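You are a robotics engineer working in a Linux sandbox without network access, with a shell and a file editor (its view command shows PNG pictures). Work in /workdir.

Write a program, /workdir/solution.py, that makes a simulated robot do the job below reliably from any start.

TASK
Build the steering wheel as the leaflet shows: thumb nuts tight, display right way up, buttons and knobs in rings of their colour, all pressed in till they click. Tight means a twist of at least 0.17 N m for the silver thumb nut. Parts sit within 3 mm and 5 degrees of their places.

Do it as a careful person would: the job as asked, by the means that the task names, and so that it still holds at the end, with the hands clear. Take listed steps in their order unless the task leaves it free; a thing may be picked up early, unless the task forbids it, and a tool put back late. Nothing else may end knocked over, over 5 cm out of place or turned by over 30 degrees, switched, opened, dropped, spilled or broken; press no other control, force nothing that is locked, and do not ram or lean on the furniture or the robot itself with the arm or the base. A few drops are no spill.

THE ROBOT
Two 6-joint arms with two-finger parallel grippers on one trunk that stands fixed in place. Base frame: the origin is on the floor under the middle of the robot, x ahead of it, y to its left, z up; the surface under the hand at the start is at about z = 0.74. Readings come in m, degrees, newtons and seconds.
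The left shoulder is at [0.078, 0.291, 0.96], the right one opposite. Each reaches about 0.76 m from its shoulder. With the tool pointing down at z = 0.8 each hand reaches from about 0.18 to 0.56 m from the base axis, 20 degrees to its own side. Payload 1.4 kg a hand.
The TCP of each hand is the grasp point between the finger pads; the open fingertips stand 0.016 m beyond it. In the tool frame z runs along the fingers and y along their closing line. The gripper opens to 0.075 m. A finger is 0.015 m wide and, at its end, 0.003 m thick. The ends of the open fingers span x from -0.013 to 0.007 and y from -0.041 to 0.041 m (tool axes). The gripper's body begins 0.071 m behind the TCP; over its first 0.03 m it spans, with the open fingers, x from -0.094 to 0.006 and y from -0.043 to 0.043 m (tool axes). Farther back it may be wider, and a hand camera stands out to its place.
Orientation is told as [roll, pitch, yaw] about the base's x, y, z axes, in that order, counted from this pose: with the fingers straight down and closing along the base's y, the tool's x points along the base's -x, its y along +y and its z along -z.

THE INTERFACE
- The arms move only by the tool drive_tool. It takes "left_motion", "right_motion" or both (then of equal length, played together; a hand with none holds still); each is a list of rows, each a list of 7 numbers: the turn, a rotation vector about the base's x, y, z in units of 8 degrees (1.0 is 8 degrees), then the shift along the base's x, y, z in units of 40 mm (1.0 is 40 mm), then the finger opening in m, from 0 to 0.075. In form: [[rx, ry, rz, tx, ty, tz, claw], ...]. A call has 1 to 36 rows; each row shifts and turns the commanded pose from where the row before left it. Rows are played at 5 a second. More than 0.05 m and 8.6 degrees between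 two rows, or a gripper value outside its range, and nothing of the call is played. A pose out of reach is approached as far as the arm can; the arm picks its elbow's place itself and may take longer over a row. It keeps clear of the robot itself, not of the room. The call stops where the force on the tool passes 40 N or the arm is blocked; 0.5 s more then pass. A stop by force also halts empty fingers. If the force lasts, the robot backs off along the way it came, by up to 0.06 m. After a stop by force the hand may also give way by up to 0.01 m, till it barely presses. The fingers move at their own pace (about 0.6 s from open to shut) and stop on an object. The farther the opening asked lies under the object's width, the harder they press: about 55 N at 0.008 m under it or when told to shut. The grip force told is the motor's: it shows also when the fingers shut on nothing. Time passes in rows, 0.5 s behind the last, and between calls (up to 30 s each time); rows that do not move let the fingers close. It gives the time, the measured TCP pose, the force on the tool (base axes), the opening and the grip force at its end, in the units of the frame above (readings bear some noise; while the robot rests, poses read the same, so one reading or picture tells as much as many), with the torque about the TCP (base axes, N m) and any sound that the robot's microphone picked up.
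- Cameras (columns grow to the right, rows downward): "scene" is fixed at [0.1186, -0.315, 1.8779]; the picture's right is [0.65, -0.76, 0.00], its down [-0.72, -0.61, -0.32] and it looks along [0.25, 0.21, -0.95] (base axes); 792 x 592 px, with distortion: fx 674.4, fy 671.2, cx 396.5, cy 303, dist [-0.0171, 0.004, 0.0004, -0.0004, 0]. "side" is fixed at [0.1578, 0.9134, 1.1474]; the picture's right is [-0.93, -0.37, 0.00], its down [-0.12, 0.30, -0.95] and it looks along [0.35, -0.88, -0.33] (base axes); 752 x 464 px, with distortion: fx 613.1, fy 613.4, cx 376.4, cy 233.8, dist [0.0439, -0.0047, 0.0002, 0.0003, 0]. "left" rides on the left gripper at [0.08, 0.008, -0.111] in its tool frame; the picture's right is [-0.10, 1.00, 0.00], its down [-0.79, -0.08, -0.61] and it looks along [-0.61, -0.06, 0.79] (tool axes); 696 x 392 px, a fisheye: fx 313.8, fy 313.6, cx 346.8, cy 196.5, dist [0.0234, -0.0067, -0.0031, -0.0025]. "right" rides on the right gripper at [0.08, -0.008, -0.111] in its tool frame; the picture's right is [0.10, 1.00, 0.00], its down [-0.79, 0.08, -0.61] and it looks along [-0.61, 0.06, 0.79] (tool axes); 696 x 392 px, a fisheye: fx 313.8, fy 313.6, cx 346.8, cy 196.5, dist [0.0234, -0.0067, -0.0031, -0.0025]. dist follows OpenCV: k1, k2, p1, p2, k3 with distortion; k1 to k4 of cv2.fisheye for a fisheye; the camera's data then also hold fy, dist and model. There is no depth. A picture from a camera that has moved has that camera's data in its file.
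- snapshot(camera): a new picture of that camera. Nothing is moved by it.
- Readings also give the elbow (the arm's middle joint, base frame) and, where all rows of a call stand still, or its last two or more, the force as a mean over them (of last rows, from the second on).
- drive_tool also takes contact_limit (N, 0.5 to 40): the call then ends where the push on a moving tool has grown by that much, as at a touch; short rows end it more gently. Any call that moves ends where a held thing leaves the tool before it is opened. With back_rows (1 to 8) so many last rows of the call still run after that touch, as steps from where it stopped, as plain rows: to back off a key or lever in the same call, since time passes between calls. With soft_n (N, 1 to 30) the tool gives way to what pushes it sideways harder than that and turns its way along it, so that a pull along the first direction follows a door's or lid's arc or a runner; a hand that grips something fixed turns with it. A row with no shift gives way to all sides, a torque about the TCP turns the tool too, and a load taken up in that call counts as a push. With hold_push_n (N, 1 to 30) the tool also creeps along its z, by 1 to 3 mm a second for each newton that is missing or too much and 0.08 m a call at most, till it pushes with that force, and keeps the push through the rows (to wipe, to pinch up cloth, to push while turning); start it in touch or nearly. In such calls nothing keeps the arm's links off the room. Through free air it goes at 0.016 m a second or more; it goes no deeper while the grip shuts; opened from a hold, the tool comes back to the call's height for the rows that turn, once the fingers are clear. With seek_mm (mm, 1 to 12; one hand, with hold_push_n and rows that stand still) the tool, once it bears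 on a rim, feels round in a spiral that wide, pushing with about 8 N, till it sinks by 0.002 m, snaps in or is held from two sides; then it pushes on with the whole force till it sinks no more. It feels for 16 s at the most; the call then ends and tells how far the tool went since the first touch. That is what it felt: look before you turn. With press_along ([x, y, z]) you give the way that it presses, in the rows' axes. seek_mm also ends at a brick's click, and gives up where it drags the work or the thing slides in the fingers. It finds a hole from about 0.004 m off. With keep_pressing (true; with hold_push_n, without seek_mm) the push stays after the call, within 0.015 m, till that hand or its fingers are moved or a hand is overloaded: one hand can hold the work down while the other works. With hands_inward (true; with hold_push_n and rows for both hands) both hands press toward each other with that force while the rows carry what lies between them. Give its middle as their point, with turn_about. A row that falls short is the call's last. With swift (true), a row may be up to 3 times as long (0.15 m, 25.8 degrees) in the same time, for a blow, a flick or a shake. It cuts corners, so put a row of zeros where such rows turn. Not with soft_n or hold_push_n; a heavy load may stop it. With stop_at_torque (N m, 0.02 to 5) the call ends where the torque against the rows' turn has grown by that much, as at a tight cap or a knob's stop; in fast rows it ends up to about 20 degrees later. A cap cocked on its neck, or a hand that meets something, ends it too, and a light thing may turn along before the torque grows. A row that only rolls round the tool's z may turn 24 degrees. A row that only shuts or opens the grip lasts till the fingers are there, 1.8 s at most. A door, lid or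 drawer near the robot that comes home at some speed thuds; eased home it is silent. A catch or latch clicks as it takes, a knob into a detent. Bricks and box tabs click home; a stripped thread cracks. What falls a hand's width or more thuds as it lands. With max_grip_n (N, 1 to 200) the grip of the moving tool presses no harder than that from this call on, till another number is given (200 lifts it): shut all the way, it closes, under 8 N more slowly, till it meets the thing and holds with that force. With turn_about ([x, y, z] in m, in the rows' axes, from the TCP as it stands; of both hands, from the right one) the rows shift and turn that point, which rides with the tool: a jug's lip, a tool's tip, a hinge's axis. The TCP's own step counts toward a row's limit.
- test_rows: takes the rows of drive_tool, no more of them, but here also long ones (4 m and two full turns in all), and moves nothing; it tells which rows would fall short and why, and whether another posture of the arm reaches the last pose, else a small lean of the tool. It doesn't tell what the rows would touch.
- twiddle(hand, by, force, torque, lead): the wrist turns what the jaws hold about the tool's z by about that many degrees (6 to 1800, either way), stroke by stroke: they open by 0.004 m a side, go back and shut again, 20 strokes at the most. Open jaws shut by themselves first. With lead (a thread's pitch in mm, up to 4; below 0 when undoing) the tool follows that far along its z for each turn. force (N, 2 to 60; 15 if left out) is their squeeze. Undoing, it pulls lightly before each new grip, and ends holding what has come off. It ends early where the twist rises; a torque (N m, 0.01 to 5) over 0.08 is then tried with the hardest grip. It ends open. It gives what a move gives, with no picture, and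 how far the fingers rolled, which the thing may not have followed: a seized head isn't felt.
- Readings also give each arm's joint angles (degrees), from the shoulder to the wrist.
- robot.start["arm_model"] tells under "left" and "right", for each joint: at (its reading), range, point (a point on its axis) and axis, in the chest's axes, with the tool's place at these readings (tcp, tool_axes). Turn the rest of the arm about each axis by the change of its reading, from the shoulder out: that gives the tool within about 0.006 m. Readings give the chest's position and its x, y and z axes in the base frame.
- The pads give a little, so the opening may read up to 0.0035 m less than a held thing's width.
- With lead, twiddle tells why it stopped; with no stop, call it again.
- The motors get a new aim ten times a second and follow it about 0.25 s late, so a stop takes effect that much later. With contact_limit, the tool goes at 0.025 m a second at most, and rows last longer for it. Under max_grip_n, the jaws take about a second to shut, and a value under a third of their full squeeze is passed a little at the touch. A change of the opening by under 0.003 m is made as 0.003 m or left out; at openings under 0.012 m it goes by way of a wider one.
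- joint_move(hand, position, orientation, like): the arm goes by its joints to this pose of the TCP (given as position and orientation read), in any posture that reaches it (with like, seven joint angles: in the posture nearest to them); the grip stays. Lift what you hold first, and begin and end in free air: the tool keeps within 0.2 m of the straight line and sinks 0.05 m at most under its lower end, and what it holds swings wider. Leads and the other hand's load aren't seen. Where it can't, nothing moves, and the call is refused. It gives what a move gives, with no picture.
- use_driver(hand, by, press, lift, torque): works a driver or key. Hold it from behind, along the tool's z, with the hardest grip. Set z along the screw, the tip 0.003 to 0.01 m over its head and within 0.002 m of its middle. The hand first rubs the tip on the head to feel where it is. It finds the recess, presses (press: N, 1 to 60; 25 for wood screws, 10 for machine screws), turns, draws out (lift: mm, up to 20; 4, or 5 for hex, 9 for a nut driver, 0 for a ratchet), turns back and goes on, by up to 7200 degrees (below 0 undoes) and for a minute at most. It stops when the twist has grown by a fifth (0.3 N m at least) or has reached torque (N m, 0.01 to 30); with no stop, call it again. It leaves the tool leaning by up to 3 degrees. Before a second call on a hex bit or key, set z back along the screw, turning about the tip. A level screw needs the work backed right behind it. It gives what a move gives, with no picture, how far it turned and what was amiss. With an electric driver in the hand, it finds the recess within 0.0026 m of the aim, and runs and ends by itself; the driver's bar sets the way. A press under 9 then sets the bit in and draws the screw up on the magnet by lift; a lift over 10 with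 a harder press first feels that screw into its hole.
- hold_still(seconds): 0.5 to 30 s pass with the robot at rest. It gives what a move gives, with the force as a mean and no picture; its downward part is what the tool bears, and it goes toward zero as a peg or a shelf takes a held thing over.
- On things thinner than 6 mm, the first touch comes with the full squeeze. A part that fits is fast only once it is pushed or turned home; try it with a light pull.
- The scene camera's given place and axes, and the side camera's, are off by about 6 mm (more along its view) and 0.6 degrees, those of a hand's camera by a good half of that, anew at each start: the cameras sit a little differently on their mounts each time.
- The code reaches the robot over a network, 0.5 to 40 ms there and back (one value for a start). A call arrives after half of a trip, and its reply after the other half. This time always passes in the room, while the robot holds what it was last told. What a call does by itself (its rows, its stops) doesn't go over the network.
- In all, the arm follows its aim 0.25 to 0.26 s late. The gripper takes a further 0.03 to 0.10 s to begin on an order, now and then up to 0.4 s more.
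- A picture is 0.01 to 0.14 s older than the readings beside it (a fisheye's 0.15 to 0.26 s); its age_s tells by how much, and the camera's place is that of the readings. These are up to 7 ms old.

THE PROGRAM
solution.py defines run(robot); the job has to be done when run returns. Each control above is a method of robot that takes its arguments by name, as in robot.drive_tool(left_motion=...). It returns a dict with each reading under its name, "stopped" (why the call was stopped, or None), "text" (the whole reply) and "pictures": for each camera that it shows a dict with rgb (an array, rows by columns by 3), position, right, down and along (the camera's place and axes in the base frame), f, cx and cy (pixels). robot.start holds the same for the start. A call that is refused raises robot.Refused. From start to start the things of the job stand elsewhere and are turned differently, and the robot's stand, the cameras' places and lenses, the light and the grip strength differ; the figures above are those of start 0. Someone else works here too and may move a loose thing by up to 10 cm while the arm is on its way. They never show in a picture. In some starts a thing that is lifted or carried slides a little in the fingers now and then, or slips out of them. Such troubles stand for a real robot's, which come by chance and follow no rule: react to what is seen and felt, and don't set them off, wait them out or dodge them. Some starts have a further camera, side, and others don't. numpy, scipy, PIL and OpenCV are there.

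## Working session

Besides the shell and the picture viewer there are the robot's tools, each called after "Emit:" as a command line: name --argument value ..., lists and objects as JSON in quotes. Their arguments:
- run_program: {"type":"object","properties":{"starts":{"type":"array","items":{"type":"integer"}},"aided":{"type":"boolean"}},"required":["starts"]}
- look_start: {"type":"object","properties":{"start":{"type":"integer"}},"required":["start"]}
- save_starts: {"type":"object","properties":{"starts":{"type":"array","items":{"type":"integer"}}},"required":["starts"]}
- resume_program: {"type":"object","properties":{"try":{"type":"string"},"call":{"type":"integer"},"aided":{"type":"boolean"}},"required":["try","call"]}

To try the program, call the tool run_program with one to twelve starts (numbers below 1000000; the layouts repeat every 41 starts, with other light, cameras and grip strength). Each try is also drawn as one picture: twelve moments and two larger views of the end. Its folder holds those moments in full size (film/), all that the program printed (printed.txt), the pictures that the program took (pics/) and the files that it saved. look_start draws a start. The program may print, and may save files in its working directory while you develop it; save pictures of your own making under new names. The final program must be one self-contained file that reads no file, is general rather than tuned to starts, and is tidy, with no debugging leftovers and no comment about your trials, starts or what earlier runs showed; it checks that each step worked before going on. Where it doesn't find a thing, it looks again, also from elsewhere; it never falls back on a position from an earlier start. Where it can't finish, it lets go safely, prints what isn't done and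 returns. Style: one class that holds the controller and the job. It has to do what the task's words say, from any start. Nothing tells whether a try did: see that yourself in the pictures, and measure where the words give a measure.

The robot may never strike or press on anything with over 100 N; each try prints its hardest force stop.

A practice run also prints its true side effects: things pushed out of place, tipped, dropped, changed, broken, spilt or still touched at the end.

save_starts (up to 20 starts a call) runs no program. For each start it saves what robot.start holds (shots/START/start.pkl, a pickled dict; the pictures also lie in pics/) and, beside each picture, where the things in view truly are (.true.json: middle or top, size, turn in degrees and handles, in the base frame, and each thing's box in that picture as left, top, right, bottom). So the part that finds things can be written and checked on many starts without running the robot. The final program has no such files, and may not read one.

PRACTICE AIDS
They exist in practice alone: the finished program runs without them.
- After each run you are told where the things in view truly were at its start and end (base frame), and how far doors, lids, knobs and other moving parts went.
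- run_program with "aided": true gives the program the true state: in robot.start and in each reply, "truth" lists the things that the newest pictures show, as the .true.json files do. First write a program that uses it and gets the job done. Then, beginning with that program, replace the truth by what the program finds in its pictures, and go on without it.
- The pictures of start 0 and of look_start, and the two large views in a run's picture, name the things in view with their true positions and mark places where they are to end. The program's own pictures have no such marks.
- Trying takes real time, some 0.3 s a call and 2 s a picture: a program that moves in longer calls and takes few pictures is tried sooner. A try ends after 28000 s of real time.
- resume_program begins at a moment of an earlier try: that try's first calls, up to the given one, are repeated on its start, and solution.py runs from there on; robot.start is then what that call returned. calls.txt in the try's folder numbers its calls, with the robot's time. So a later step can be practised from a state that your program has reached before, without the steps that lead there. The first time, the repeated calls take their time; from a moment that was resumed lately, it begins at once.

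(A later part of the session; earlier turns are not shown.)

```bash
cd /workdir && cat src/p3_vision.py src/p6_find.py
```

```text
# ---------------------------------------------------------------- pictures

def to_pixels(picture, points):
    """Pixels of points that are given in the camera's frame."""
    x, y, z = np.moveaxis(np.asarray(points, float), -1, 0)
    k = picture.get("dist", np.zeros(5))
    if picture.get("model") == "fisheye":
        radius = np.hypot(x, y) + 1e-12
        angle = np.minimum(np.arctan2(radius, z), 1.45)
        a2 = angle * angle
        scale = angle * (1 + a2 * (k[0] + a2 * (k[1] + a2 * (k[2] + a2 * k[3])))) / radius
        u, v = x * scale, y * scale
    else:
        a, b = x / np.maximum(z, 1e-3), y / np.maximum(z, 1e-3)
        r2 = np.minimum(a * a + b * b, 2.0)
        scale = 1 + r2 * (k[0] + r2 * (k[1] + r2 * k[4]))
        u = a * scale + 2 * k[2] * a * b + k[3] * (r2 + 2 * a * a)
        v = b * scale + k[2] * (r2 + 2 * b * b) + 2 * k[3] * a * b
    return np.stack([picture["f"] * u + picture["cx"], picture.get("fy", picture["f"]) * v + picture["cy"]], -1)


def told_camera(picture):
    return pose(picture["position"], np.array([picture["right"], picture["down"], picture["along"]], float).T)


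def in_picture(picture, pixels, border=3):
    rows, columns = picture["rgb"].shape[:2]
    u, v = pixels[..., 0], pixels[..., 1]
    inside = (u > border) & (v > border) & (u < columns - 1 - border) & (v < rows - 1 - border)
    if picture.get("model") == "fisheye":
        inside &= np.hypot(u - picture["cx"], v - picture["cy"]) < 0.485 * columns - border
    return inside


def sample(image, pixels):
    flat = pixels.reshape(pixels.shape[0], -1, 2).astype(np.float32)
    values = cv2.remap(image, flat[..., 0], flat[..., 1], cv2.INTER_LINEAR, borderMode=cv2.BORDER_REPLICATE)
    return values.reshape(pixels.shape[:-1] + image.shape[2:])


def along_loop(loop, spacing):
    """Evenly spaced points on a closed polygon, and their directions."""
    edges = np.roll(loop, -1, axis=0) - loop
    lengths = np.linalg.norm(edges, axis=1)
    ends = np.cumsum(lengths)
    count = max(int(ends[-1] / spacing), 8)
    run = (np.arange(count) + 0.5) * ends[-1] / count
    which = np.searchsorted(ends, run)
    directions = edges[which] / lengths[which, None]
    return loop[which] + directions * (run - ends[which] + lengths[which])[:, None], directions


def hidden(eye, points, planes, margin):
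    """Which points lie behind the convex solid with these planes, grown by margin."""
    room = margin - planes[:, :3] @ eye - planes[:, 3]
    slope = (points - eye) @ planes[:, :3].T
    with np.errstate(divide="ignore", invalid="ignore"):
        crossing = room / slope
    enter = np.where(slope < 0, crossing, 0.0).max(1)
    leave = np.where(slope >= 0, crossing, np.inf).min(1)
    distance = np.linalg.norm(points - eye, axis=1)
    return (enter < leave) & (enter < 1 - 2.5 * max(margin, 0) / distance)


def visible_edges(shape, eye):
    """Points on the edges of a shape that an eye (in its frame) sees: place, direction and contrast."""
    found = []
    for feature in shape:
        kind, corners = feature["kind"], feature["points"]
        if feature["contrast"] is None:
            continue
        spacing = np.linalg.norm(corners.mean(0) - eye) * feature["spacing"]
        if kind == "solid":
            look = unit(corners.mean(0) - eye)
            across = unit(np.cross(look, np.eye(3)[np.argmin(abs(look))]))
            rays = corners - eye
            flat = np.stack([rays @ across, rays @ np.cross(across, look)], 1) / np.maximum(rays @ look, 1e-3)[:, None]
            points, directions = along_loop(corners[ConvexHull(flat).vertices], spacing)
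        else:
            points, directions = along_loop(corners, spacing)
            if np.cross(corners, np.roll(corners, -1, axis=0)).sum(0) @ (eye - corners.mean(0)) < 0:
                continue
            if kind == "wall":
                facing = np.einsum("ij,ij->i", np.cross(directions, UP), eye - points) > 0
                points = points - np.outer(facing * feature["depth"], UP)
        keep = np.ones(len(points), bool)
        for other in shape:
            if other["kind"] == "solid" and other is not feature:
                keep &= ~hidden(eye, points, other["planes"], -0.4 * MM)
        found.append((points[keep], directions[keep], np.broadcast_to(feature["contrast"], (keep.sum(), 2, 3))))
    if not found:
        return np.zeros((0, 3)), np.zeros((0, 3)), np.zeros((0, 2, 3))
    return tuple(np.concatenate(column) for column in zip(*found))


def edge_table(view, shape, T, screens, reach):
    """Searches across each visible edge of a shape at pose T for steps of the expected contrast.

    Gives how each edge point moves across its edge with the pose and with a swelling of all outlines
    (pixels), and the offsets and weights of the steps that were found.
    """
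    picture, to_camera = view["picture"], inverse(view["camera"])
    eye = view["camera"][:3, 3]
    points, directions, contrast = visible_edges(shape, carry(inverse(T), eye))
    points, directions = carry(T, points), directions @ T[:3, :3].T
    pixels = to_pixels(picture, carry(to_camera, points))
    keep = in_picture(picture, pixels, 4)
    for planes in screens:
        keep &= ~hidden(eye, points, planes, 1.2 * MM)
    points, directions, contrast, pixels = points[keep], directions[keep], contrast[keep], pixels[keep]
    if len(points) < 6:
        return None
    rate = np.stack([to_pixels(picture, carry(to_camera, points + 1e-5 * axis)) - pixels for axis in np.eye(3)], 2) / 1e-5
    tangent = unit(np.einsum("ijk,ik->ij", rate, directions))
    outward = np.stack([-tangent[:, 1], tangent[:, 0]], 1)
    push = np.einsum("ij,ijk->ik", outward, rate)
    jacobian = np.column_stack([push, np.cross(points - T[:3, 3], push), np.ones(len(points))])
    run = np.arange(-reach - 2, reach + 3)
    spots = pixels[:, None] + run[None, :, None] * outward[:, None]
    colours = sum(sample(view["image"], spots + side * tangent[:, None]) for side in (-1.2, 0, 1.2)) / 3
    steepness = np.linalg.norm(colours[:, 2:] - colours[:, :-2], axis=2)
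    before, here, after = steepness[:, :-2], steepness[:, 1:-1], steepness[:, 2:]
    peak = (here > before) & (here >= after) & in_picture(picture, spots[:, 2:-2], 2)
    offsets = run[2:-2] + np.clip(0.5 * (before - after) / np.minimum(before - 2 * here + after, -1e-9), -0.5, 0.5)
    logs = np.log(colours + 0.04)
    strength = np.einsum("ijk,ilk->ijl", logs[:, :-4] - logs[:, 4:], contrast).max(2)
    weights = peak * np.clip(1.4 * strength - 0.4, 0, 1)
    return {"jacobian": jacobian, "offsets": offsets, "weights": weights, "points": points,
            "pixels": pixels, "outward": outward, "keep": keep}


def settle_edges(table, prior, lag, widths):
    """The pose step that lays the edges on their likeliest steps, in ever narrower windows."""
    jacobian, step = table["jacobian"], np.zeros(7)
    swelling = np.diag([0, 0, 0, 0, 0, 0, 1.0])
    for width in widths:
        misses = table["offsets"] - (jacobian @ step)[:, None]
        belief = table["weights"] * np.exp(-0.5 * (misses / width) ** 2)
        total = belief.sum(1)
        trust = total / (total + 0.15)
        aims = (belief * table["offsets"]).sum(1) / (total + 1e-9)
        weight = trust / max(width, 1.0) ** 2
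        information = jacobian.T @ (jacobian * weight[:, None]) + swelling
        step = np.linalg.solve(information + np.pad(prior, (0, 1)), jacobian.T @ (weight * aims) + np.r_[prior @ lag, 0])
    information = information[:6, :6] - np.outer(information[:6, 6], information[6, :6]) / information[6, 6]
    return step[:6], information, trust


def fit_shape(view, shape, T, spread, screens=(), reach=8, start=None):
    """Fits a shape to a picture; T is where it is expected, and spread the covariance of that.

    Gives the pose, what the picture tells of it, and the share of the edge points that were found.
    """
    prior = np.linalg.inv(spread)
    fitted = T if start is None else start
    for span in (reach, max(reach // 2, 3), 3):
        table = edge_table(view, shape, fitted, screens, span)
        if table is None:
            return {"pose": T, "information": np.zeros((6, 6)), "share": 0.0, "count": 0}
        widths = np.geomspace(max(span / 2.5, 0.8), 0.8, 6)
        step, information, trust = settle_edges(table, prior, step_between(fitted, T), widths)
        fitted = nudge(fitted, step)
    return {"pose": fitted, "information": information, "share": float(trust.mean() / 0.85), "count": len(trust)}


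def make_view(picture, camera, solids=()):
    """A picture with its camera's pose, and a mask of the pixels that these solids leave open."""
    image = np.asarray(picture["rgb"], np.float32) / 255
    mask = in_picture(picture, np.stack(np.indices(image.shape[:2])[::-1], -1)).astype(np.float32)
    for body in solids:
        corners = carry(inverse(camera), body["points"])
        points = np.linspace(corners[:, None], corners[None], 6).reshape(-1, 3)
        if (points[:, 2] > 0.02).any():
            pixels = to_pixels(picture, points[points[:, 2] > 0.02])
            cv2.fillConvexPoly(mask, cv2.convexHull(np.clip(pixels, -5000, 5000).round().astype(np.int32)), 0)
    return {"picture": picture, "camera": camera, "open": mask, "image": cv2.GaussianBlur(image, (0, 0), 0.6)}


# ---------------------------------------------------------------- finding things by their colours
# A tint is the logarithm of brightness, of red over green and of green over blue, less those of the bench.

TINT_AXES = np.array([[1 / 3, 1, 0], [1 / 3, -1, 1], [1 / 3, 0, -1]], np.float32)
TINTS = {"bench": ((-0.1, 0, 0), (0.35, 0.04, 0.06)), "wood": ((-0.2, 0.17, 0.22), (0.3, 0.07, 0.1)),
         "white": ((0.12, -0.075, -0.17), (0.3, 0.05, 0.07)), "grey": ((-0.6, -0.14, -0.28), (0.3, 0.08, 0.12)),
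         "black": ((-1.1, -0.07, -0.19), (0.3, 0.08, 0.12)), "screen": ((0, -0.2, -0.06), (0.35, 0.06, 0.09)),
         "red": ((-0.75, 0.95, -0.08), (0.35, 0.25, 0.15)), "yellow": ((-0.5, 0.14, 0.88), (0.35, 0.1, 0.25)),
         "green": ((-0.68, -0.69, 0.33), (0.35, 0.25, 0.2)),
         "orange": ((-0.53, 0.51, 0.44), (0.35, 0.14, 0.18)), "blue": ((-0.57, -0.45, -0.73), (0.35, 0.16, 0.2)),
         "purple": ((-0.59, 0.38, -0.95), (0.35, 0.18, 0.28))}
IN_SOCKET, SOCKET_ODDS = -1, 1.25
GRID_STEP = 3 * MM
GRID = np.stack(np.meshgrid(np.arange(-0.05, 0.95, GRID_STEP), np.arange(-0.9, 0.7, GRID_STEP), [TABLE]), -1)[:, :, 0]


def seen_at(view, image, points):
    """What an image of the view holds at these points of the room."""
    return sample(image, to_pixels(view["picture"], carry(inverse(view["camera"]), points)))


def tints_of(view):
    tints = np.log(view["image"] + 0.03) @ TINT_AXES
    points = GRID[40:-60:4, 70:-60:4]
    samples = seen_at(view, tints, points).reshape(-1, 3)
    areas = seen_at(view, view["open"], points).ravel() / np.linalg.norm(points.reshape(-1, 3) - view["camera"][:3, 3], axis=1) ** 3
    bench = np.array([-0.55, 0.13, 0.3])
    for width in (2.0, 1.5, 1.0, 0.7, 0.5, 0.5):
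        weights = areas * np.exp(-0.5 * (((samples - bench) / (width * np.array([0.3, 0.04, 0.06]))) ** 2).sum(1)) + 1e-30
        bench = weights @ samples / weights.sum()
    return tints - bench.astype(np.float32)


def colours_of(view):
    """For each colour, an image of how surely each pixel shows it."""
    if "colours" not in view:
        tints = tints_of(view)
        likeness = {name: np.exp(-0.5 * (((tints - mean) / width) ** 2).sum(2)) for name, (mean, width) in TINTS.items()}
        total = sum(likeness.values()) + 0.01
        maps = {name: (view["open"] * image / total).astype(np.float32) for name, image in likeness.items()}
        maps["dark"] = np.clip(-2.5 * tints[..., 0] - 0.6, 0, 1) * (maps["grey"] + maps["black"] + maps["bench"] + maps["white"])
        maps["paper"] = maps["white"] + maps["grey"] / 2
        maps["rubber"] = maps["grey"] + maps["black"]
        golden = np.clip((cv2.GaussianBlur(tints[..., 1], (0, 0), 1.0) - 0.09) / 0.06, 0, 1) / 2
        maps["gold"], maps["yellow"] = maps["yellow"] * (0.5 + golden), maps["yellow"] * (1 - golden)
        view["colours"] = maps
    return view["colours"]


def paint_score(view, item, poses, floors, grounds):
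    """How well a view shows a thing's colours at these poses, on floors of these heights and colours."""
    def project(points):
        points = np.einsum("nij,mj->nmi", poses[:, :3, :3], points) + poses[:, None, :3, 3]
        return to_pixels(view["picture"], carry(inverse(view["camera"]), points)), points[..., 2] > floors[:, None]

    colours, matching, seen, whole = colours_of(view), 0.0, 1e-6, 1e-6
    for points, colour, weight in item["paint"]:
        pixels, showing = project(points)
        weights = showing * weight / len(points)
        matching += (sample(colours[colour], pixels) * weights).sum(1)
        seen, whole = seen + (sample(view["open"], pixels) * weights).sum(1), whole + weights.sum(1)
    pixels, _ = project(item["halo"])
    around, ground = sample(view["open"], pixels).sum(1) + 1e-6, sample(colours["bench"], pixels).sum(1)
    for colour in set(grounds) - {"bench"}:
        ground += sample(colours[colour], pixels).sum(1) * (grounds == colour)
    spill = sample(colours[item["paint"][0][1]], pixels).sum(1) / around
    in_sight = np.minimum(np.minimum(seen / whole, around / pixels.shape[1]) / 0.55, 1.0)
    return (matching / seen - spill) * np.minimum(0.5 + ground / around, 1.0) * in_sight ** 0.7


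def blobs(view, item, size, near, screens):
    """The places a little over the bench behind which a patch of the thing's colour and size shows."""
    points, cells = GRID + 0.012 * UP, size / GRID_STEP
    flat = seen_at(view, colours_of(view)[item["paint"][0][1]], points)
    strength = cv2.GaussianBlur(flat, (0, 0), 0.35 * cells) - cv2.GaussianBlur(flat, (0, 0), 0.9 * cells)
    peaks = (strength >= cv2.dilate(strength, np.ones((int(cells) | 1,) * 2))) & (strength > 0.04)
    if near is not None:
        peaks &= np.linalg.norm(points[..., :2] - near[0][:2], axis=2) < near[1] + size
    places = points[peaks][np.argsort(-strength[peaks])]
    for planes in screens:
        places = places[~hidden(view["camera"][:3, 3], places, planes, 0.0)]
    return places[:12]


def top_under(point, tops):
    """The height and the colour of what lies under a point."""
    found = [(T[2, 3] + height * MM, colour) for T, (outline, height, colour) in tops
             if cv2.pointPolygonTest(outline.astype(np.float32), tuple(carry(inverse(T), point)[:2] / MM), False) >= 0]
    return max(found, default=(TABLE, "bench"))


def first_guesses(view, item, places, tops):
    """A thing in all its rests and turns on the lines of sight to these places: pose, floor, its colour, and rest."""
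    eye, guesses = view["camera"][:3, 3], []
    for place, (rest, resting) in itertools.product(places, enumerate(item["rests"])):
        centre = carry(resting, middle_of(item))
        yaws = (0,) if item["turns"] is ANY_TURN and abs(resting[2, 2]) > 0.99 else ANY_TURN
        for floor in {TABLE, *(T[2, 3] + top[1] * MM for T, top in tops)}:
            point = eye + (place - eye) * (floor + centre[2] - eye[2]) / (place[2] - eye[2])
            height, ground = top_under(point, tops)
            if height == floor:
                guesses += [(shift(*point[:2], floor) @ spin("z", yaw) @ shift(*-centre[:2]) @ resting,
                             floor, item.get("ground", ground), rest) for yaw in yaws]
    return guesses


def sightings(view, item, tops=(), sockets=(), near=None, screens=()):
    """The likeliest poses of a thing in a view, best first: it rests on the bench or on a top, or stands in a socket."""
    middle, size = middle_of(item), np.linalg.norm(item["halo"] - item["halo"].mean(0), axis=1).mean()
    guesses = first_guesses(view, item, blobs(view, item, size, near, screens), tops)
    guesses += [(T, T[2, 3], top_under(T[:3, 3], tops)[1], IN_SOCKET) for T in sockets]
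    if not guesses:
        return []
    poses, floors, grounds, rests = (np.array(column) for column in zip(*guesses))
    axes = np.concatenate([np.zeros((1, 3)), np.eye(3), -np.eye(3)])
    rounds = [(np.array(list(itertools.product(np.linspace(-0.7, 0.7, 5 if size > 0.06 else 0), np.linspace(-0.7, 0.7, 5), [0]))
                        + [(0, 0, 0)]), 0.1)]
    rounds += [(axes * stride, min(0.04 / stride, 0.7)) for stride in np.geomspace(0.25, 0.02, 16)]
    for (moves, alike), keep in zip(rounds, np.geomspace(240, 30, len(rounds)).astype(int)):
        tried = np.repeat(poses[:, None], len(moves), axis=1)
        pivots, free = poses[:, :3, :3] @ middle, (rests != IN_SOCKET) | (moves.max() < 0.06)
        across = unit(poses[:, :3, 1] * (1, 1, 0))
        for index, (x, y, yaw) in enumerate(moves):
            twist = turn(UP * yaw)
            tried[free, index, :3, :3] = twist @ poses[free, :3, :3]
            tried[free, index, :3, 3] += (pivots - pivots @ twist.T + size * (x * np.cross(across, UP) + y * across))[free]
        scores = paint_score(view, item, tried.reshape(-1, 4, 4), floors.repeat(len(moves)), grounds.repeat(len(moves)))
        scores = scores.reshape(len(poses), -1) * np.array(item["odds"] + [SOCKET_ODDS])[rests, None]
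        order = np.argsort(-scores.max(1))[:2 * keep]
        poses, scores = tried[order, scores.argmax(1)[order]], scores.max(1)[order]
        floors, grounds, rests = floors[order], grounds[order], rests[order]
        centres = poses[:, :3, :3] @ middle + poses[:, :3, 3]
        same = (np.linalg.norm(centres[:, None] - centres, axis=2) < size / 3) & (rests[:, None] == rests)
        same &= np.einsum("aij,bij->ab", poses[:, :3, :3], poses[:, :3, :3]) > 1 + 2 * math.cos(alike)
        order = np.flatnonzero(~np.tril(same, -1).any(1))[:keep]
        poses, scores, floors, grounds, rests = poses[order], scores[order], floors[order], grounds[order], rests[order]
    return [{"pose": T, "paint": score, "rest": rest} for T, score, rest in zip(poses, scores, rests) if score > 0.25]
```

```bash
cd /workdir && cat src/p7_core.py
```

```text
# ---------------------------------------------------------------- the controller and the job

PLAY, PLAY_MEMORY, BACKLASH = math.radians(0.35), math.radians(60), math.radians(0.12)
ROBOT_BOX = box_around(at_height(rectangle(-0.2, 0.13, -0.45, 0.45), 0.91))
WIDE_OPEN = 0.075


def spread_of(*deviations):
    """A pose's covariance from three deviations in mm and three in degrees."""
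    return np.diag(np.r_[np.array(deviations[:3]) * MM, np.radians(deviations[3:])] ** 2)


FIT_NOISE = spread_of(0.25, 0.25, 0.25, 0.12, 0.12, 0.12)
SLIDE = spread_of(4, 0.7, 4, 2, 9, 3)


def lever(point, origin):
    """Turns a step about origin into the same step about point."""
    matrix = np.eye(6)
    matrix[:3, 3:] = np.cross(np.eye(3), point - origin).T
    return matrix


def upright(T):
    U, _, V = np.linalg.svd(T[:3, :3])
    return pose(T[:3, 3], U @ V)


def eased(length):
    """The shares of a way of this length after each row; no row goes farther than 1, and the first and last go less."""
    count = 1
    while True:
        speeds = np.minimum(np.minimum(np.arange(1, count + 1) / 2.0, np.arange(count, 0, -1) / 4.0), 1.0)
        if speeds.sum() >= length:
            return np.cumsum(speeds) / speeds.sum()
        count += 1


def row_length(step):
    return max(np.linalg.norm(step[:3]) / 0.04, math.degrees(np.linalg.norm(step[3:])) / 8, 1e-6)


class Trouble(Exception):
    """A step did not come off."""


class WheelBuilder:
    """Keeps one Kalman filter over the arms' errors, the cameras' mounts and the things' poses, and does the job."""

    def __init__(self, robot):
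        self.robot, self.reading = robot, robot.start
        self.fixtures, self.parts = make_fixtures(), make_parts()
        self.things = {item["name"]: item for item in self.fixtures + self.parts}
        self.known, self.seated, self.done, self.blocks = set(), [], [], []
        self.bare, self.parked, self.calibrated = np.zeros(GRID.shape[:2], bool), set(), set()
        self.failed_holds, self.false_places = ({name: [] for name in self.things} for _ in range(2))
        self.held, self.clicks, self.random = None, 0, np.random.default_rng(0)
        self.opening = {hand: min(max(self.reading[hand + "_grip_width"], 0.0), WIDE_OPEN) for hand in HANDS}
        self.value, self.carrier, self.slot, self.spread = {}, {}, {}, np.zeros((0, 0))
        self.told_mount, self.angles, self.aim = {}, {}, {}
        for hand in HANDS:
            told = told_tool(self.reading, hand)
            self.angles[hand], self.aim[hand] = arm_angles(hand, told), told
            self.told_mount[hand] = inverse(told) @ upright(told_camera(self.reading["pictures"][hand]))
            self.believe(hand + " offset", np.zeros(6), np.eye(6) * math.radians(2.0) ** 2)
            self.believe(hand + " play", np.zeros(6), np.eye(6) * PLAY ** 2)
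            self.believe(hand + " camera", self.told_mount[hand], spread_of(3.5, 2.5, 4, 0.3, 0.3, 0.3), hand)
            self.believe(hand + " fingers", np.eye(4), spread_of(0.1, 0.1, 0.1, 0.05, 0.05, 0.05), hand)

    # ------------------------------------------------------------ what is believed

    def believe(self, name, value, spread, carrier=None, anchor=None):
        """Starts afresh on six unknowns: joint errors, or a pose in the room or in the carrier's tool frame.
        A pose with an anchor is known against that one."""
        if name not in self.slot:
            self.slot[name] = slice(len(self.spread), len(self.spread) + 6)
            self.spread = np.pad(self.spread, (0, 6))
        rows = self.sensitivity(anchor, value[:3, 3]) if anchor else np.zeros((6, len(self.spread)))
        slot, shared = self.slot[name], rows @ self.spread
        self.spread[slot, :], self.spread[:, slot] = shared, shared.T
        self.spread[slot, slot] = shared @ rows.T + spread
        self.value[name], self.carrier[name] = value, carrier

    def loosen(self, name, spread):
        self.spread[self.slot[name], self.slot[name]] += spread

    def joint_error(self, hand):
        return self.value[hand + " offset"] + self.value[hand + " play"]

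    def tool(self, hand):
        return arm_pose(hand, self.angles[hand] + self.joint_error(hand))[0]

    def base(self):
        """The thing that the seats are measured from."""
        return "wheel plate" if "wheel plate" in self.seated else "jig"

    def seat_of(self, part):
        return self.value[self.base()] @ inverse(self.things[self.base()].get("seat", np.eye(4))) @ part["seat"]

    def where(self, name):
        if name in self.seated:
            return self.seat_of(self.things[name])
        carrier = self.carrier[name]
        return self.value[name] if carrier is None else self.tool(carrier) @ self.value[name]

    def centre(self, item):
        return carry(self.where(item["name"]), middle_of(item))

    def sensitivity(self, name, point):
        """How all the unknowns move a point that rides on this pose."""
        rows, carrier = np.zeros((6, len(self.spread))), self.carrier[name]
        frame = np.eye(3)
        if carrier is not None:
            tool, axes = arm_pose(carrier, self.angles[carrier] + self.joint_error(carrier))
            joints = np.array([np.r_[np.cross(axis, point - origin), axis] for origin, axis in axes]).T
            rows[:, self.slot[carrier + " offset"]] = rows[:, self.slot[carrier + " play"]] = joints
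            frame = tool[:3, :3]
        rows[:, self.slot[name]] = lever(point, self.where(name)[:3, 3]) @ np.kron(np.eye(2), frame)
        return rows

    def take_reading(self, reply):
        self.reading = reply
        self.clicks += sum(str(reply.get("heard")).count(sound) for sound in ("snap", "click"))
        for hand in HANDS:
            self.follow(hand, told_tool(reply, hand))

    def follow(self, hand, told):
        """The arm is now read at this pose; the farther it went, the less is known of the play in its joints."""
        angles = arm_angles(hand, told)
        moved = np.maximum(abs(angles - self.angles[hand]) - math.radians(0.1), 0.0)
        kept, slot = math.exp(-np.linalg.norm(moved) / PLAY_MEMORY), self.slot[hand + " play"]
        self.value[hand + " play"] = self.value[hand + " play"] * kept
        self.spread[slot, :] *= kept
        self.spread[:, slot] *= kept
        self.loosen(hand + " play", np.diag((1 - kept ** 2) * PLAY ** 2 + np.minimum(moved, BACKLASH) ** 2))
        self.angles[hand] = angles

    # ------------------------------------------------------------ measuring in pictures

    def snap(self, camera):
        picture = self.robot.snapshot(camera=camera)["pictures"][camera]
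        if camera in HANDS:
            self.follow(camera, upright(told_camera(picture)) @ inverse(self.told_mount[camera]))
        elif camera + " camera" not in self.value:
            self.believe(camera + " camera", upright(told_camera(picture)), spread_of(7, 7, 10, 0.6, 0.6, 0.6))
        return {**make_view(picture, self.where(camera + " camera"), self.own_solids(camera)), "name": camera}

    def own_solids(self, camera):
        """The parts of the robot that may stand in a camera's way."""
        solids = []
        for hand in HANDS:
            tool, axes = arm_pose(hand, self.angles[hand] + self.joint_error(hand))
            solids += moved_shape(tool, gripper_solids(self.reading[hand + "_grip_width"]))
            if hand != camera:
                solids += link_solids(axes) + moved_shape(tool, [prism(rectangle(-94, 103, -45, 45), -190, -90)])
        return solids

    def screens(self, view, but=None):
        """The planes of the solids that may hide a thing from a view's camera."""
        found = [] if but == view["name"] + " fingers" else [body["planes"] for body in self.own_solids(view["name"])]
        for name in sorted(self.known - {but}):
            found += screens_of(self.things[name]["shape"], self.where(name))
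        return found

    def relation(self, view, name):
        """How the unknowns move a thing against a view's camera, and the covariance of that."""
        point = self.where(name)[:3, 3]
        rows = self.sensitivity(name, point) - self.sensitivity(view["name"] + " camera", point)
        return rows, rows @ self.spread @ rows.T + spread_of(0.05, 0.05, 0.05, 0.02, 0.02, 0.02)

    def measure(self, view, name, shape=None, tries=0):
        """Fits a thing's edges to a view within what is known of it, beginning there and at so many random poses around."""
        T, view["camera"] = self.where(name), self.where(view["name"] + " camera")
        (rows, doubt), screens = self.relation(view, name), self.screens(view, name)
        distance = np.linalg.norm(T[:3, 3] - view["camera"][:3, 3])
        reach = int(np.clip(2.5 * math.sqrt(np.trace(doubt[:3, :3])) * view["picture"]["f"] / distance, 5, 26))
        fits = []
        for step in [np.zeros(6), *self.random.multivariate_normal(np.zeros(6), doubt, tries)]:
            fit = fit_shape(view, shape or self.things[name]["shape"], T, doubt, screens, reach, nudge(T, step))
            step = step_between(T, fit["pose"])
            merit = fit["share"] * (fit["count"] >= 20) - 0.004 * step @ np.linalg.solve(doubt, step)
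            fits.append({**fit, "rows": rows, "doubt": doubt, "step": step, "merit": merit})
        return max(fits, key=lambda fit: fit["merit"])

    def accept(self, fit):
        """Lets a fit correct all that is believed."""
        rows, doubt, information = fit["rows"], fit["doubt"], fit["information"]
        tempered = np.linalg.solve(np.eye(6) + information @ FIT_NOISE, information)
        surprise = np.linalg.solve(np.eye(6) + information @ FIT_NOISE, (np.linalg.inv(doubt) + information) @ fit["step"])
        damping, gain = np.linalg.inv(np.eye(6) + tempered @ doubt), self.spread @ rows.T
        change = gain @ damping @ surprise
        self.spread = self.spread - gain @ damping @ tempered @ gain.T
        self.spread = (self.spread + self.spread.T) / 2
        for name, slot in self.slot.items():
            value = self.value[name]
            self.value[name] = value + change[slot] if value.ndim == 1 else nudge(value, change[slot])

    def observe(self, view, name, slack=np.zeros((6, 6)), least=0.45, shape=None):
        """Measures a thing and, if enough of its edges are found, believes the result. It may have moved by the slack."""
        fit = self.measure(view, name, shape)
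        if fit["merit"] < 0.85 and fit["count"]:
            self.loosen(name, slack)
            wider = self.measure(view, name, shape, 12)
            if wider["merit"] > max(fit["merit"] + 0.08, least):
                fit = wider
            else:
                self.loosen(name, -slack)
        if fit["merit"] > least:
            self.accept(fit)
        return fit["merit"] > least

    # ------------------------------------------------------------ finding things

    def tops(self):
        names = [name for name in self.things if name in self.known and (name in self.seated or "seat" not in self.things[name])]
        return [(self.where(name), self.things[name]["top"]) for name in names if "top" in self.things[name]]

    def sockets(self, item):
        return [self.where(board["name"]) @ T for board in self.fixtures if board["name"] in self.known
                for kind, T in board.get("sockets", ()) if kind == item.get("kind")]

    def spot(self, view, items, near=None):
        """Looks for these things in a view and believes those that show clearly, the large ones first."""
        view["camera"] = self.where(view["name"] + " camera")
        eye, found = view["camera"][:3, 3], []
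        before = {item["name"]: self.where(item["name"])[:3, 3] for item in items if item["name"] in self.value}
        self.known -= {item["name"] for item in items}

        def is_hidden(item, T, screens):
            point = carry(T, middle_of(item))[None]
            return any(hidden(eye, point, planes, 0.0)[0] or (planes @ np.r_[point[0], 1]).max() < 1.5 * MM for planes in screens)

        for _, group in itertools.groupby(items, lambda item: (item.get("kind") is None, item.get("kind") == "plate")):
            candidates, screens = [], self.screens(view)
            for item in group:
                tops = self.tops() if "seat" in item else ()
                blind = screens_of(self.things["leaflet"]["shape"], self.where("leaflet")) if "leaflet" in self.known else ()
                options = sightings(view, item, tops, self.sockets(item), near, blind)
                for option in [option for option in options if not is_hidden(item, option["pose"], screens)][:10]:
                    fit = fit_shape(view, item["shape"], option["pose"], spread_of(3, 3, 0.1, 0.1, 0.1, 4), screens, 6)
                    score, place = option["paint"] * (0.5 + 0.5 * min(fit["share"], 1.0)), fit["pose"][:3, 3]
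                    stayed = np.linalg.norm(place - before.get(item["name"], 0.0)) < 0.025
                    if near or all(np.linalg.norm(place - false) > 0.025 for false in self.false_places[item["name"]]):
                        candidates.append({**option, **fit, "item": item, "score": score, "rank": score * (1.3 if stayed else 1.0)})
            for best in sorted(candidates, key=lambda option: -option["rank"]):
                name = best["item"]["name"]
                if best["score"] > 0.4 and name not in self.known and not is_hidden(best["item"], best["pose"], self.screens(view)):
                    self.note(view, best)
                    found.append(name)
        return found

    def note(self, view, sighting):
        name, tilt = sighting["item"]["name"], 9 if lies(sighting["item"], sighting["pose"]) else 0.2
        self.believe(name, sighting["pose"], spread_of(25, 25, 0.4, tilt, tilt, 9))
        self.known.add(name)
        rows, doubt = self.relation(view, name)
        firm = sighting["information"] + np.linalg.inv(spread_of(3, 3, 3, 30, 30, 30))
        self.accept({"rows": rows, "doubt": doubt, "information": firm, "step": np.zeros(6)})

    def look_at(self, hand, target, yaw=0.0, pitch=10.0, distance=0.2):
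        """A view of a point from the hand's camera, taken as nearly from this way and distance as the arm can."""
        choices = np.array(list(itertools.product(range(-120, 121, 15), range(-20, 61, 10), distance * np.array([1, 1.2, 1.5, 2]))))
        poses = np.array([tool_pose((0, 0, 0), heading(target - shoulder_of(hand)) + a, b) for a, b, _ in choices])
        cameras = poses @ self.value[hand + " camera"]
        poses[:, :3, 3] = target - unit(cameras[:, :3, 2] - 0.25 * cameras[:, :3, 1]) * choices[:, 2:] - cameras[:, :3, 3]
        ease = self.ease(hand, shift(z=-0.02) @ poses, WIDE_OPEN, self.obstacles())
        cost = (((choices - (yaw, pitch, distance)) / (40, 35, 0.08)) ** 2).sum(1) + 100 * np.maximum(0.5 - ease, 0)
        self.opening[hand] = WIDE_OPEN
        if ease[cost.argmin()] > 0:
            self.travel(hand, poses[cost.argmin()])
        return self.snap(hand)

    def take_turn(self, hand):
        """Makes room for this hand and, the first time, learns its errors from several views of the work."""
        self.park(other(hand))
        if hand not in self.calibrated and "jig" in self.known:
            for yaw, pitch, distance in ((0, 0, 0.3), (45, 20, 0.24), (80, -10, 0.28), (0, 35, 0.22), (-45, 20, 0.24), (-80, -10, 0.26)):
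                view = self.look_at(hand, carry(self.where("jig"), (0, -0.025, 0.03)), yaw, pitch, distance)
                self.observe(view, hand + " fingers", least=0.3, shape=finger_edges(self.reading[hand + "_grip_width"]))
                if self.observe(view, self.base()):
                    self.calibrated.add(hand)

    def views_of_the_bench(self):
        """Views that show the whole bench between them: from above with the arms aside, then from the hands."""
        for hand in HANDS:
            self.park(hand)
        yield self.snap("scene")
        for hand in HANDS:
            self.take_turn(hand)
            for angle, reach in ((30, 0.4), (0, 0.55), (-30, 0.5), (-45, 0.33), (-5, 0.3)):
                target = shoulder_of(hand) * (1, 1, 0) + carry(spin("z", angle * side_of(hand)), (reach, 0, TABLE))
                yield self.look_at(hand, target, 0, 0, 0.33)
                if angle == 0:
                    yield self.snap("scene")

    def search(self, items):
        """Looks all over the bench until these things are found."""
        self.known -= {item["name"] for item in items}
        for view in self.views_of_the_bench():
            self.spot(view, [item for item in items if item["name"] not in self.known])
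            if view["name"] == "scene":
                bench = (seen_at(view, colours_of(view)["bench"], GRID) > 0.5).astype(np.uint8)
                self.bare |= cv2.morphologyEx(bench, cv2.MORPH_CLOSE, np.ones((25, 25))) > 0
            if all(item["name"] in self.known for item in items):
                return
        for item in items:
            self.false_places[item["name"]].clear()

    def inspect(self, hand, part):
        """Looks closely at a part from two sides, and at what is around it."""
        name, target = part["name"], self.centre(part)
        distance = 0.19 + np.linalg.norm(corners_of(part["shape"]), axis=1).max()
        sightings_left = 2
        for yaw in (40, -40, 0, 80):
            view = self.look_at(hand, target, yaw, 10, distance)
            for item in self.fixtures[1:3] + [self.things[self.base()]]:
                if item["name"] in self.known and np.linalg.norm(self.centre(item) - target) < 0.2:
                    self.observe(view, item["name"], least=0.6)
            if sightings_left < 2 and self.observe(view, name):
                break
            if self.spot(view, [part], (target, 0.13)):
                sightings_left -= 1
                target = self.centre(part)
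                if not sightings_left:
                    break
        if name not in self.known:
            self.false_places[name].append(target)
            raise Trouble(f"the {name} is not where it was")
        for item in self.parts:
            if item["name"] in self.known - {name, *self.seated} and np.linalg.norm(self.centre(item) - target) < 0.07:
                self.observe(view, item["name"], least=0.6)
```

```bash
cd /workdir && cat src/p8_job.py
```

```text
    # ------------------------------------------------------------ moving

    def told_for(self, hand, T):
        """What the arm reads when its tool truly is at T."""
        return arm_pose(hand, arm_angles(hand, T) - self.joint_error(hand))[0]

    def drive(self, hand, path, trust=0.0, **options):
        """Plays a row for each of these read poses. Trust says how far the reading at the end tells where the arm rests."""
        steps = np.array([step_between(A, B) for A, B in zip([self.aim[hand], *path], path)])
        rows = np.column_stack([np.degrees(steps[:, 3:]) / 8, steps[:, :3] / 0.04, np.full(len(path), self.opening[hand])])
        self.parked.discard(hand)
        for first in range(0, len(rows), 36):
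            self.take_reading(self.robot.drive_tool(**{hand + "_motion": rows[first:first + 36].tolist()}, **options))
            if self.reading["stopped"] or any("out of reach" in key for key in self.reading):
                trust = 1.0
                break
        self.aim[hand] = nudge(path[-1], trust * step_between(path[-1], told_tool(self.reading, hand)))
        if self.held and self.held["hand"] == hand and self.reading[hand + "_grip_width"] < 0.55 * self.held["width"]:
            name = self.held["part"]["name"]
            self.let_go(self.where(name))
            self.known.discard(name)
            raise Trouble(f"the {name} slipped out of the fingers")
        return self.reading

    def glide(self, hand, T, pace=0.12, trust=0.7, **options):
        """Goes straight to a true pose; pace is the share of a full row that each row may take."""
        step = step_between(self.aim[hand], self.told_for(hand, T))
        path = [nudge(self.aim[hand], share * step) for share in eased(row_length(step) / pace)]
        return self.drive(hand, path + path[-1:], trust, **options)

    def obstacles(self, but=()):
        boxes = [ROBOT_BOX] + self.blocks
        for name in sorted(self.known - set(but)):
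            if self.carrier[name] is None:
                boxes += boxes_of(self.things[name]["shape"], self.where(name))
        return boxes

    def travel(self, hand, T):
        """Goes to a true pose by way of the joints, rising as far as it takes to clear everything."""
        points = np.concatenate(gripper_points(self.opening[hand]))
        if self.held and self.held["hand"] == hand:
            part = self.held["part"]
            points = np.concatenate([points, carry(self.value[part["name"]], corners_of(part["shape"])[::3])])
        boxes, ends, error = self.obstacles(), (self.tool(hand), T), self.joint_error(hand)
        best = None
        for height in np.arange(min(end[2, 3] for end in ends), 1.02, 0.02).tolist() or [0.0]:
            raised = [shift(z=max(height - end[2, 3], 0.0)) @ end for end in ends]
            corners = arm_angles(hand, np.array([ends[0], *raised, ends[1]])) - error
            corners[1:] = np.clip(corners[1:], LOWEST_ANGLES + 0.02, HIGHEST_ANGLES - 0.02)
            legs = [np.linspace(a, b, int(np.degrees(abs(b - a)).max() / 3) + 2)[1:] for a, b in zip(corners, corners[1:])]
            crossing = np.array([arm_pose(hand, angles + error)[0] for angles in np.concatenate([corners[1:2], legs[1]])])
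            gap = min(clearance(crossing, points, boxes).min(), lowest(crossing, points).min() - TABLE)
            if best is None or gap > best[0] + 1 * MM:
                best = gap, legs
            if gap > 0.025:
                break
        way = [self.aim[hand]] + [arm_pose(hand, angles)[0] for angles in np.concatenate(best[1])]
        steps = [step_between(A, B) for A, B in zip(way, way[1:])]
        ends = np.cumsum([row_length(step) for step in steps])
        places = np.interp(eased(ends[-1] / 0.9) * ends[-1], np.r_[0, ends], np.arange(len(way)))
        path = [nudge(way[index], (place - index) * steps[index])
                for place, index in zip(places, np.minimum(places.astype(int), len(steps) - 1))]
        if self.drive(hand, path + path[-1:], 0.4)["stopped"]:
            raise Trouble("the arm was stopped on its way")

    def grasp(self, hand, opening):
        self.opening[hand] = min(opening, WIDE_OPEN)
        return self.drive(hand, [self.aim[hand]])[hand + "_grip_width"]

    def park(self, hand):
        if hand not in self.parked:
            self.travel(hand, tool_pose((0.17, 0.56 * side_of(hand), 0.97), 70 * side_of(hand), 8))
            self.parked.add(hand)

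    def rise(self, hand, height, pace=0.4):
        self.glide(hand, shift(z=height) @ self.tool(hand), pace)

    def push(self, hand, force, rows=6, **options):
        """Presses straight down with this force."""
        return self.drive(hand, [self.aim[hand]] * rows, 1.0, hold_push_n=force, press_along=[0, 0, -1], **options)

    # ------------------------------------------------------------ planning

    def ease(self, hand, poses, openings, boxes):
        """How easily the hand takes each of these poses: 1 with room to spare, below 0 not at all."""
        error = self.joint_error(hand)
        room = np.minimum(*(joint_room(arm_angles(hand, shift(z=rise) @ poses) - error) for rise in (0.0, 0.03)))
        result = np.minimum(room / 16, 1.0)
        sizes = np.round(np.broadcast_to(openings, len(poses)) / 0.004)
        for size in np.unique(sizes[result > 0]):
            chosen = (result > 0) & (sizes == size)
            fingers, body = gripper_points(min(size * 0.004, WIDE_OPEN))
            finger_gap = clearance(shift(z=3 * MM) @ poses[chosen], fingers, boxes, 0.005)
            finger_gap = np.minimum(finger_gap, lowest(poses[chosen], fingers) - TABLE + 3 * MM)
            body_gap = np.minimum(clearance(poses[chosen], body, boxes, 0.016), lowest(poses[chosen], body) - TABLE)
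            result[chosen] = np.minimum.reduce([result[chosen], finger_gap / 0.004, body_gap / 0.015])
        return result

    def costs(self, hand, places, ways, spare, boxes):
        """What it costs to hold a part at each place in each of these ways, with the fingers open by spare more."""
        poses = (places[:, None] @ ways["poses"]).reshape(-1, 4, 4)
        ease = self.ease(hand, poses, np.tile(ways["widths"] + spare, len(places)), boxes)
        cost = 1.5 * (1 - ease) ** 2 + 0.06 * abs(arm_angles(hand, poses)[:, 5]) + np.where(ease > 0.1, 0.0, np.inf)
        return cost.reshape(len(places), -1)

    def resting_costs(self, hand, part, places, ways, boxes):
        """The same where the part rests; a round part that lies is held in other ways than one that stands."""
        return np.where(lies(part, places)[:, None] == ways["lying"], self.costs(hand, places, ways, 0.013, boxes) + ways["fault"], np.inf)

    def seats(self, part):
        return np.array([self.seat_of(part) @ spin("z", angle) for angle in part["turns"]])

    def assembly(self, part):
        """Boxes around all that is built before a part's turn."""
        earlier = self.parts[:[item["name"] for item in self.parts].index(part["name"])]
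        return [box for item in earlier if item["kind"] != part["kind"] or item["kind"] == "plate"
                for box in boxes_of(item["shape"], self.seat_of(item))]

    def free_places(self, part, T):
        """Poses on bare bench, among the other things and in reach, in which a part that rests at T may be laid down."""
        rest = max(part["rests"], key=lambda rest: rest[2, :3] @ T[2, :3] - abs(rest[2, 3]))
        size = np.linalg.norm(corners_of(part["shape"])[:, :2], axis=1).max()
        room = cv2.distanceTransform(self.bare.astype(np.uint8), cv2.DIST_L2, 5)[::8, ::8].ravel() * GRID_STEP - size
        points = GRID[::8, ::8].reshape(-1, 3)
        spots = np.array([pose(point) for point in points])
        boxes = self.obstacles([part["name"]]) + self.assembly(self.parts[-1])
        room = np.minimum(room, clearance(spots, np.zeros((1, 3)), boxes, 0.3) - size)
        reach = np.min([abs(np.linalg.norm((points - shoulder_of(hand))[:, :2], axis=1) - 0.33) for hand in HANDS], axis=0)
        merit = np.where((room > 0.015) & (reach < 0.25), np.minimum(room, 0.045) - reach / 10, -np.inf)
        chosen = []
        while len(chosen) < 24 and merit.max() > -np.inf:
            chosen.append(spots[merit.argmax()])
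            merit[np.linalg.norm(points - chosen[-1][:3, 3], axis=1) < 0.06] = -np.inf
        yaws = (0,) if part["turns"] is ANY_TURN and abs(rest[2, 2]) > 0.99 else range(0, 360, 20)
        return np.array([spot @ spin("z", yaw) @ rest for spot in chosen for yaw in yaws]).reshape(-1, 4, 4)

    def plan(self, part, aside=False, favourite=None, detour=0.7):
        """The hand and the hold that take a part to its seat, or else to a place from which it is easier to."""
        T, ways, options = self.where(part["name"]), part["holds"], []
        now = self.obstacles([part["name"]])
        later = now + self.assembly(part) * aside
        for hand in HANDS:
            taking = self.resting_costs(hand, part, T[None], ways, now)[0] + 0.3 * (favourite == other(hand))
            for failed_hand, failed in self.failed_holds[part["name"]]:
                taking += 0.4 * (failed_hand == hand) * (np.linalg.norm((ways["poses"] - failed) * (1, 1, 1, 30), axis=(1, 2)) < 0.7)
            seating = self.costs(hand, self.seats(part), ways, 0.008, later)
            seating[:, ways["poses"][:, 2, 2] > -0.22] = np.inf
            useful = ways["lying"].copy()
            for cost in (taking, seating.min(0) + ways["fault"], ways["fault"] + 0.3 * self.random.random(len(taking))):
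                useful[np.argsort(cost)[:40]] = True
            options.append({"hand": hand, "taking": taking, "onward": seating.min(0), "place": np.full(len(taking), -1), "useful": useful})
        if aside or min((option["taking"] + option["onward"]).min() for option in options) > detour + 0.4:
            places = self.free_places(part, T)
            for option in options if len(places) else ():
                some = {key: column[option["useful"]] for key, column in ways.items()}
                option["resting"] = np.full((len(places), len(option["useful"])), np.inf)
                option["resting"][:, option["useful"]] = self.resting_costs(option["hand"], part, places, some, later)
            for last in (False, True) if len(places) else ():
                remaining = np.min([(option["resting"] + option["onward"]).min(1) for option in options], axis=0)
                for option in options:
                    by_way_of = option["resting"] - ways["fault"] + remaining[:, None] + detour
                    better = (by_way_of.min(0) < option["onward"]) | (aside and last)
                    option["place"] = np.where(better, by_way_of.argmin(0), option["place"])
                    option["onward"] = np.where(better, by_way_of.min(0), option["onward"])
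        best = min(options, key=lambda option: (option["taking"] + option["onward"]).min())
        index = (best["taking"] + best["onward"]).argmin()
        if not np.isfinite(best["taking"][index] + best["onward"][index]) or aside and best["place"][index] < 0:
            raise Trouble(f"no hand can bring the {part['name']} to its place")
        return {"hand": best["hand"], "pose": ways["poses"][index], "width": ways["widths"][index],
                "cost": best["taking"][index] + best["onward"][index],
                "place": places[best["place"][index]] if best["place"][index] >= 0 else None}

    def is_hemmed_in(self, part):
        """Whether what is built before a part's turn would make it hard to take."""
        gone = [item["name"] for item in self.parts if item["kind"] != part["kind"]] + [part["name"]]
        now, T = self.obstacles(gone), self.where(part["name"])[None]
        free, hemmed = (min(self.resting_costs(hand, part, T, part["holds"], boxes).min() for hand in HANDS)
                        for boxes in (now, now + self.assembly(part)))
        return hemmed > max(free + 0.3, 1.0)

    def best_for_load(self, places, spare):
        """Of these places for the held part, the one that the hand reaches most easily, if any."""
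        hand, name = self.held["hand"], self.held["part"]["name"]
        way = {"poses": inverse(self.value[name])[None], "widths": np.array([self.held["width"]])}
        costs = self.costs(hand, places, way, spare, self.obstacles([name]))[:, 0] if len(places) else [np.inf]
        return places[np.argmin(costs)] if np.isfinite(np.min(costs)) else None
```

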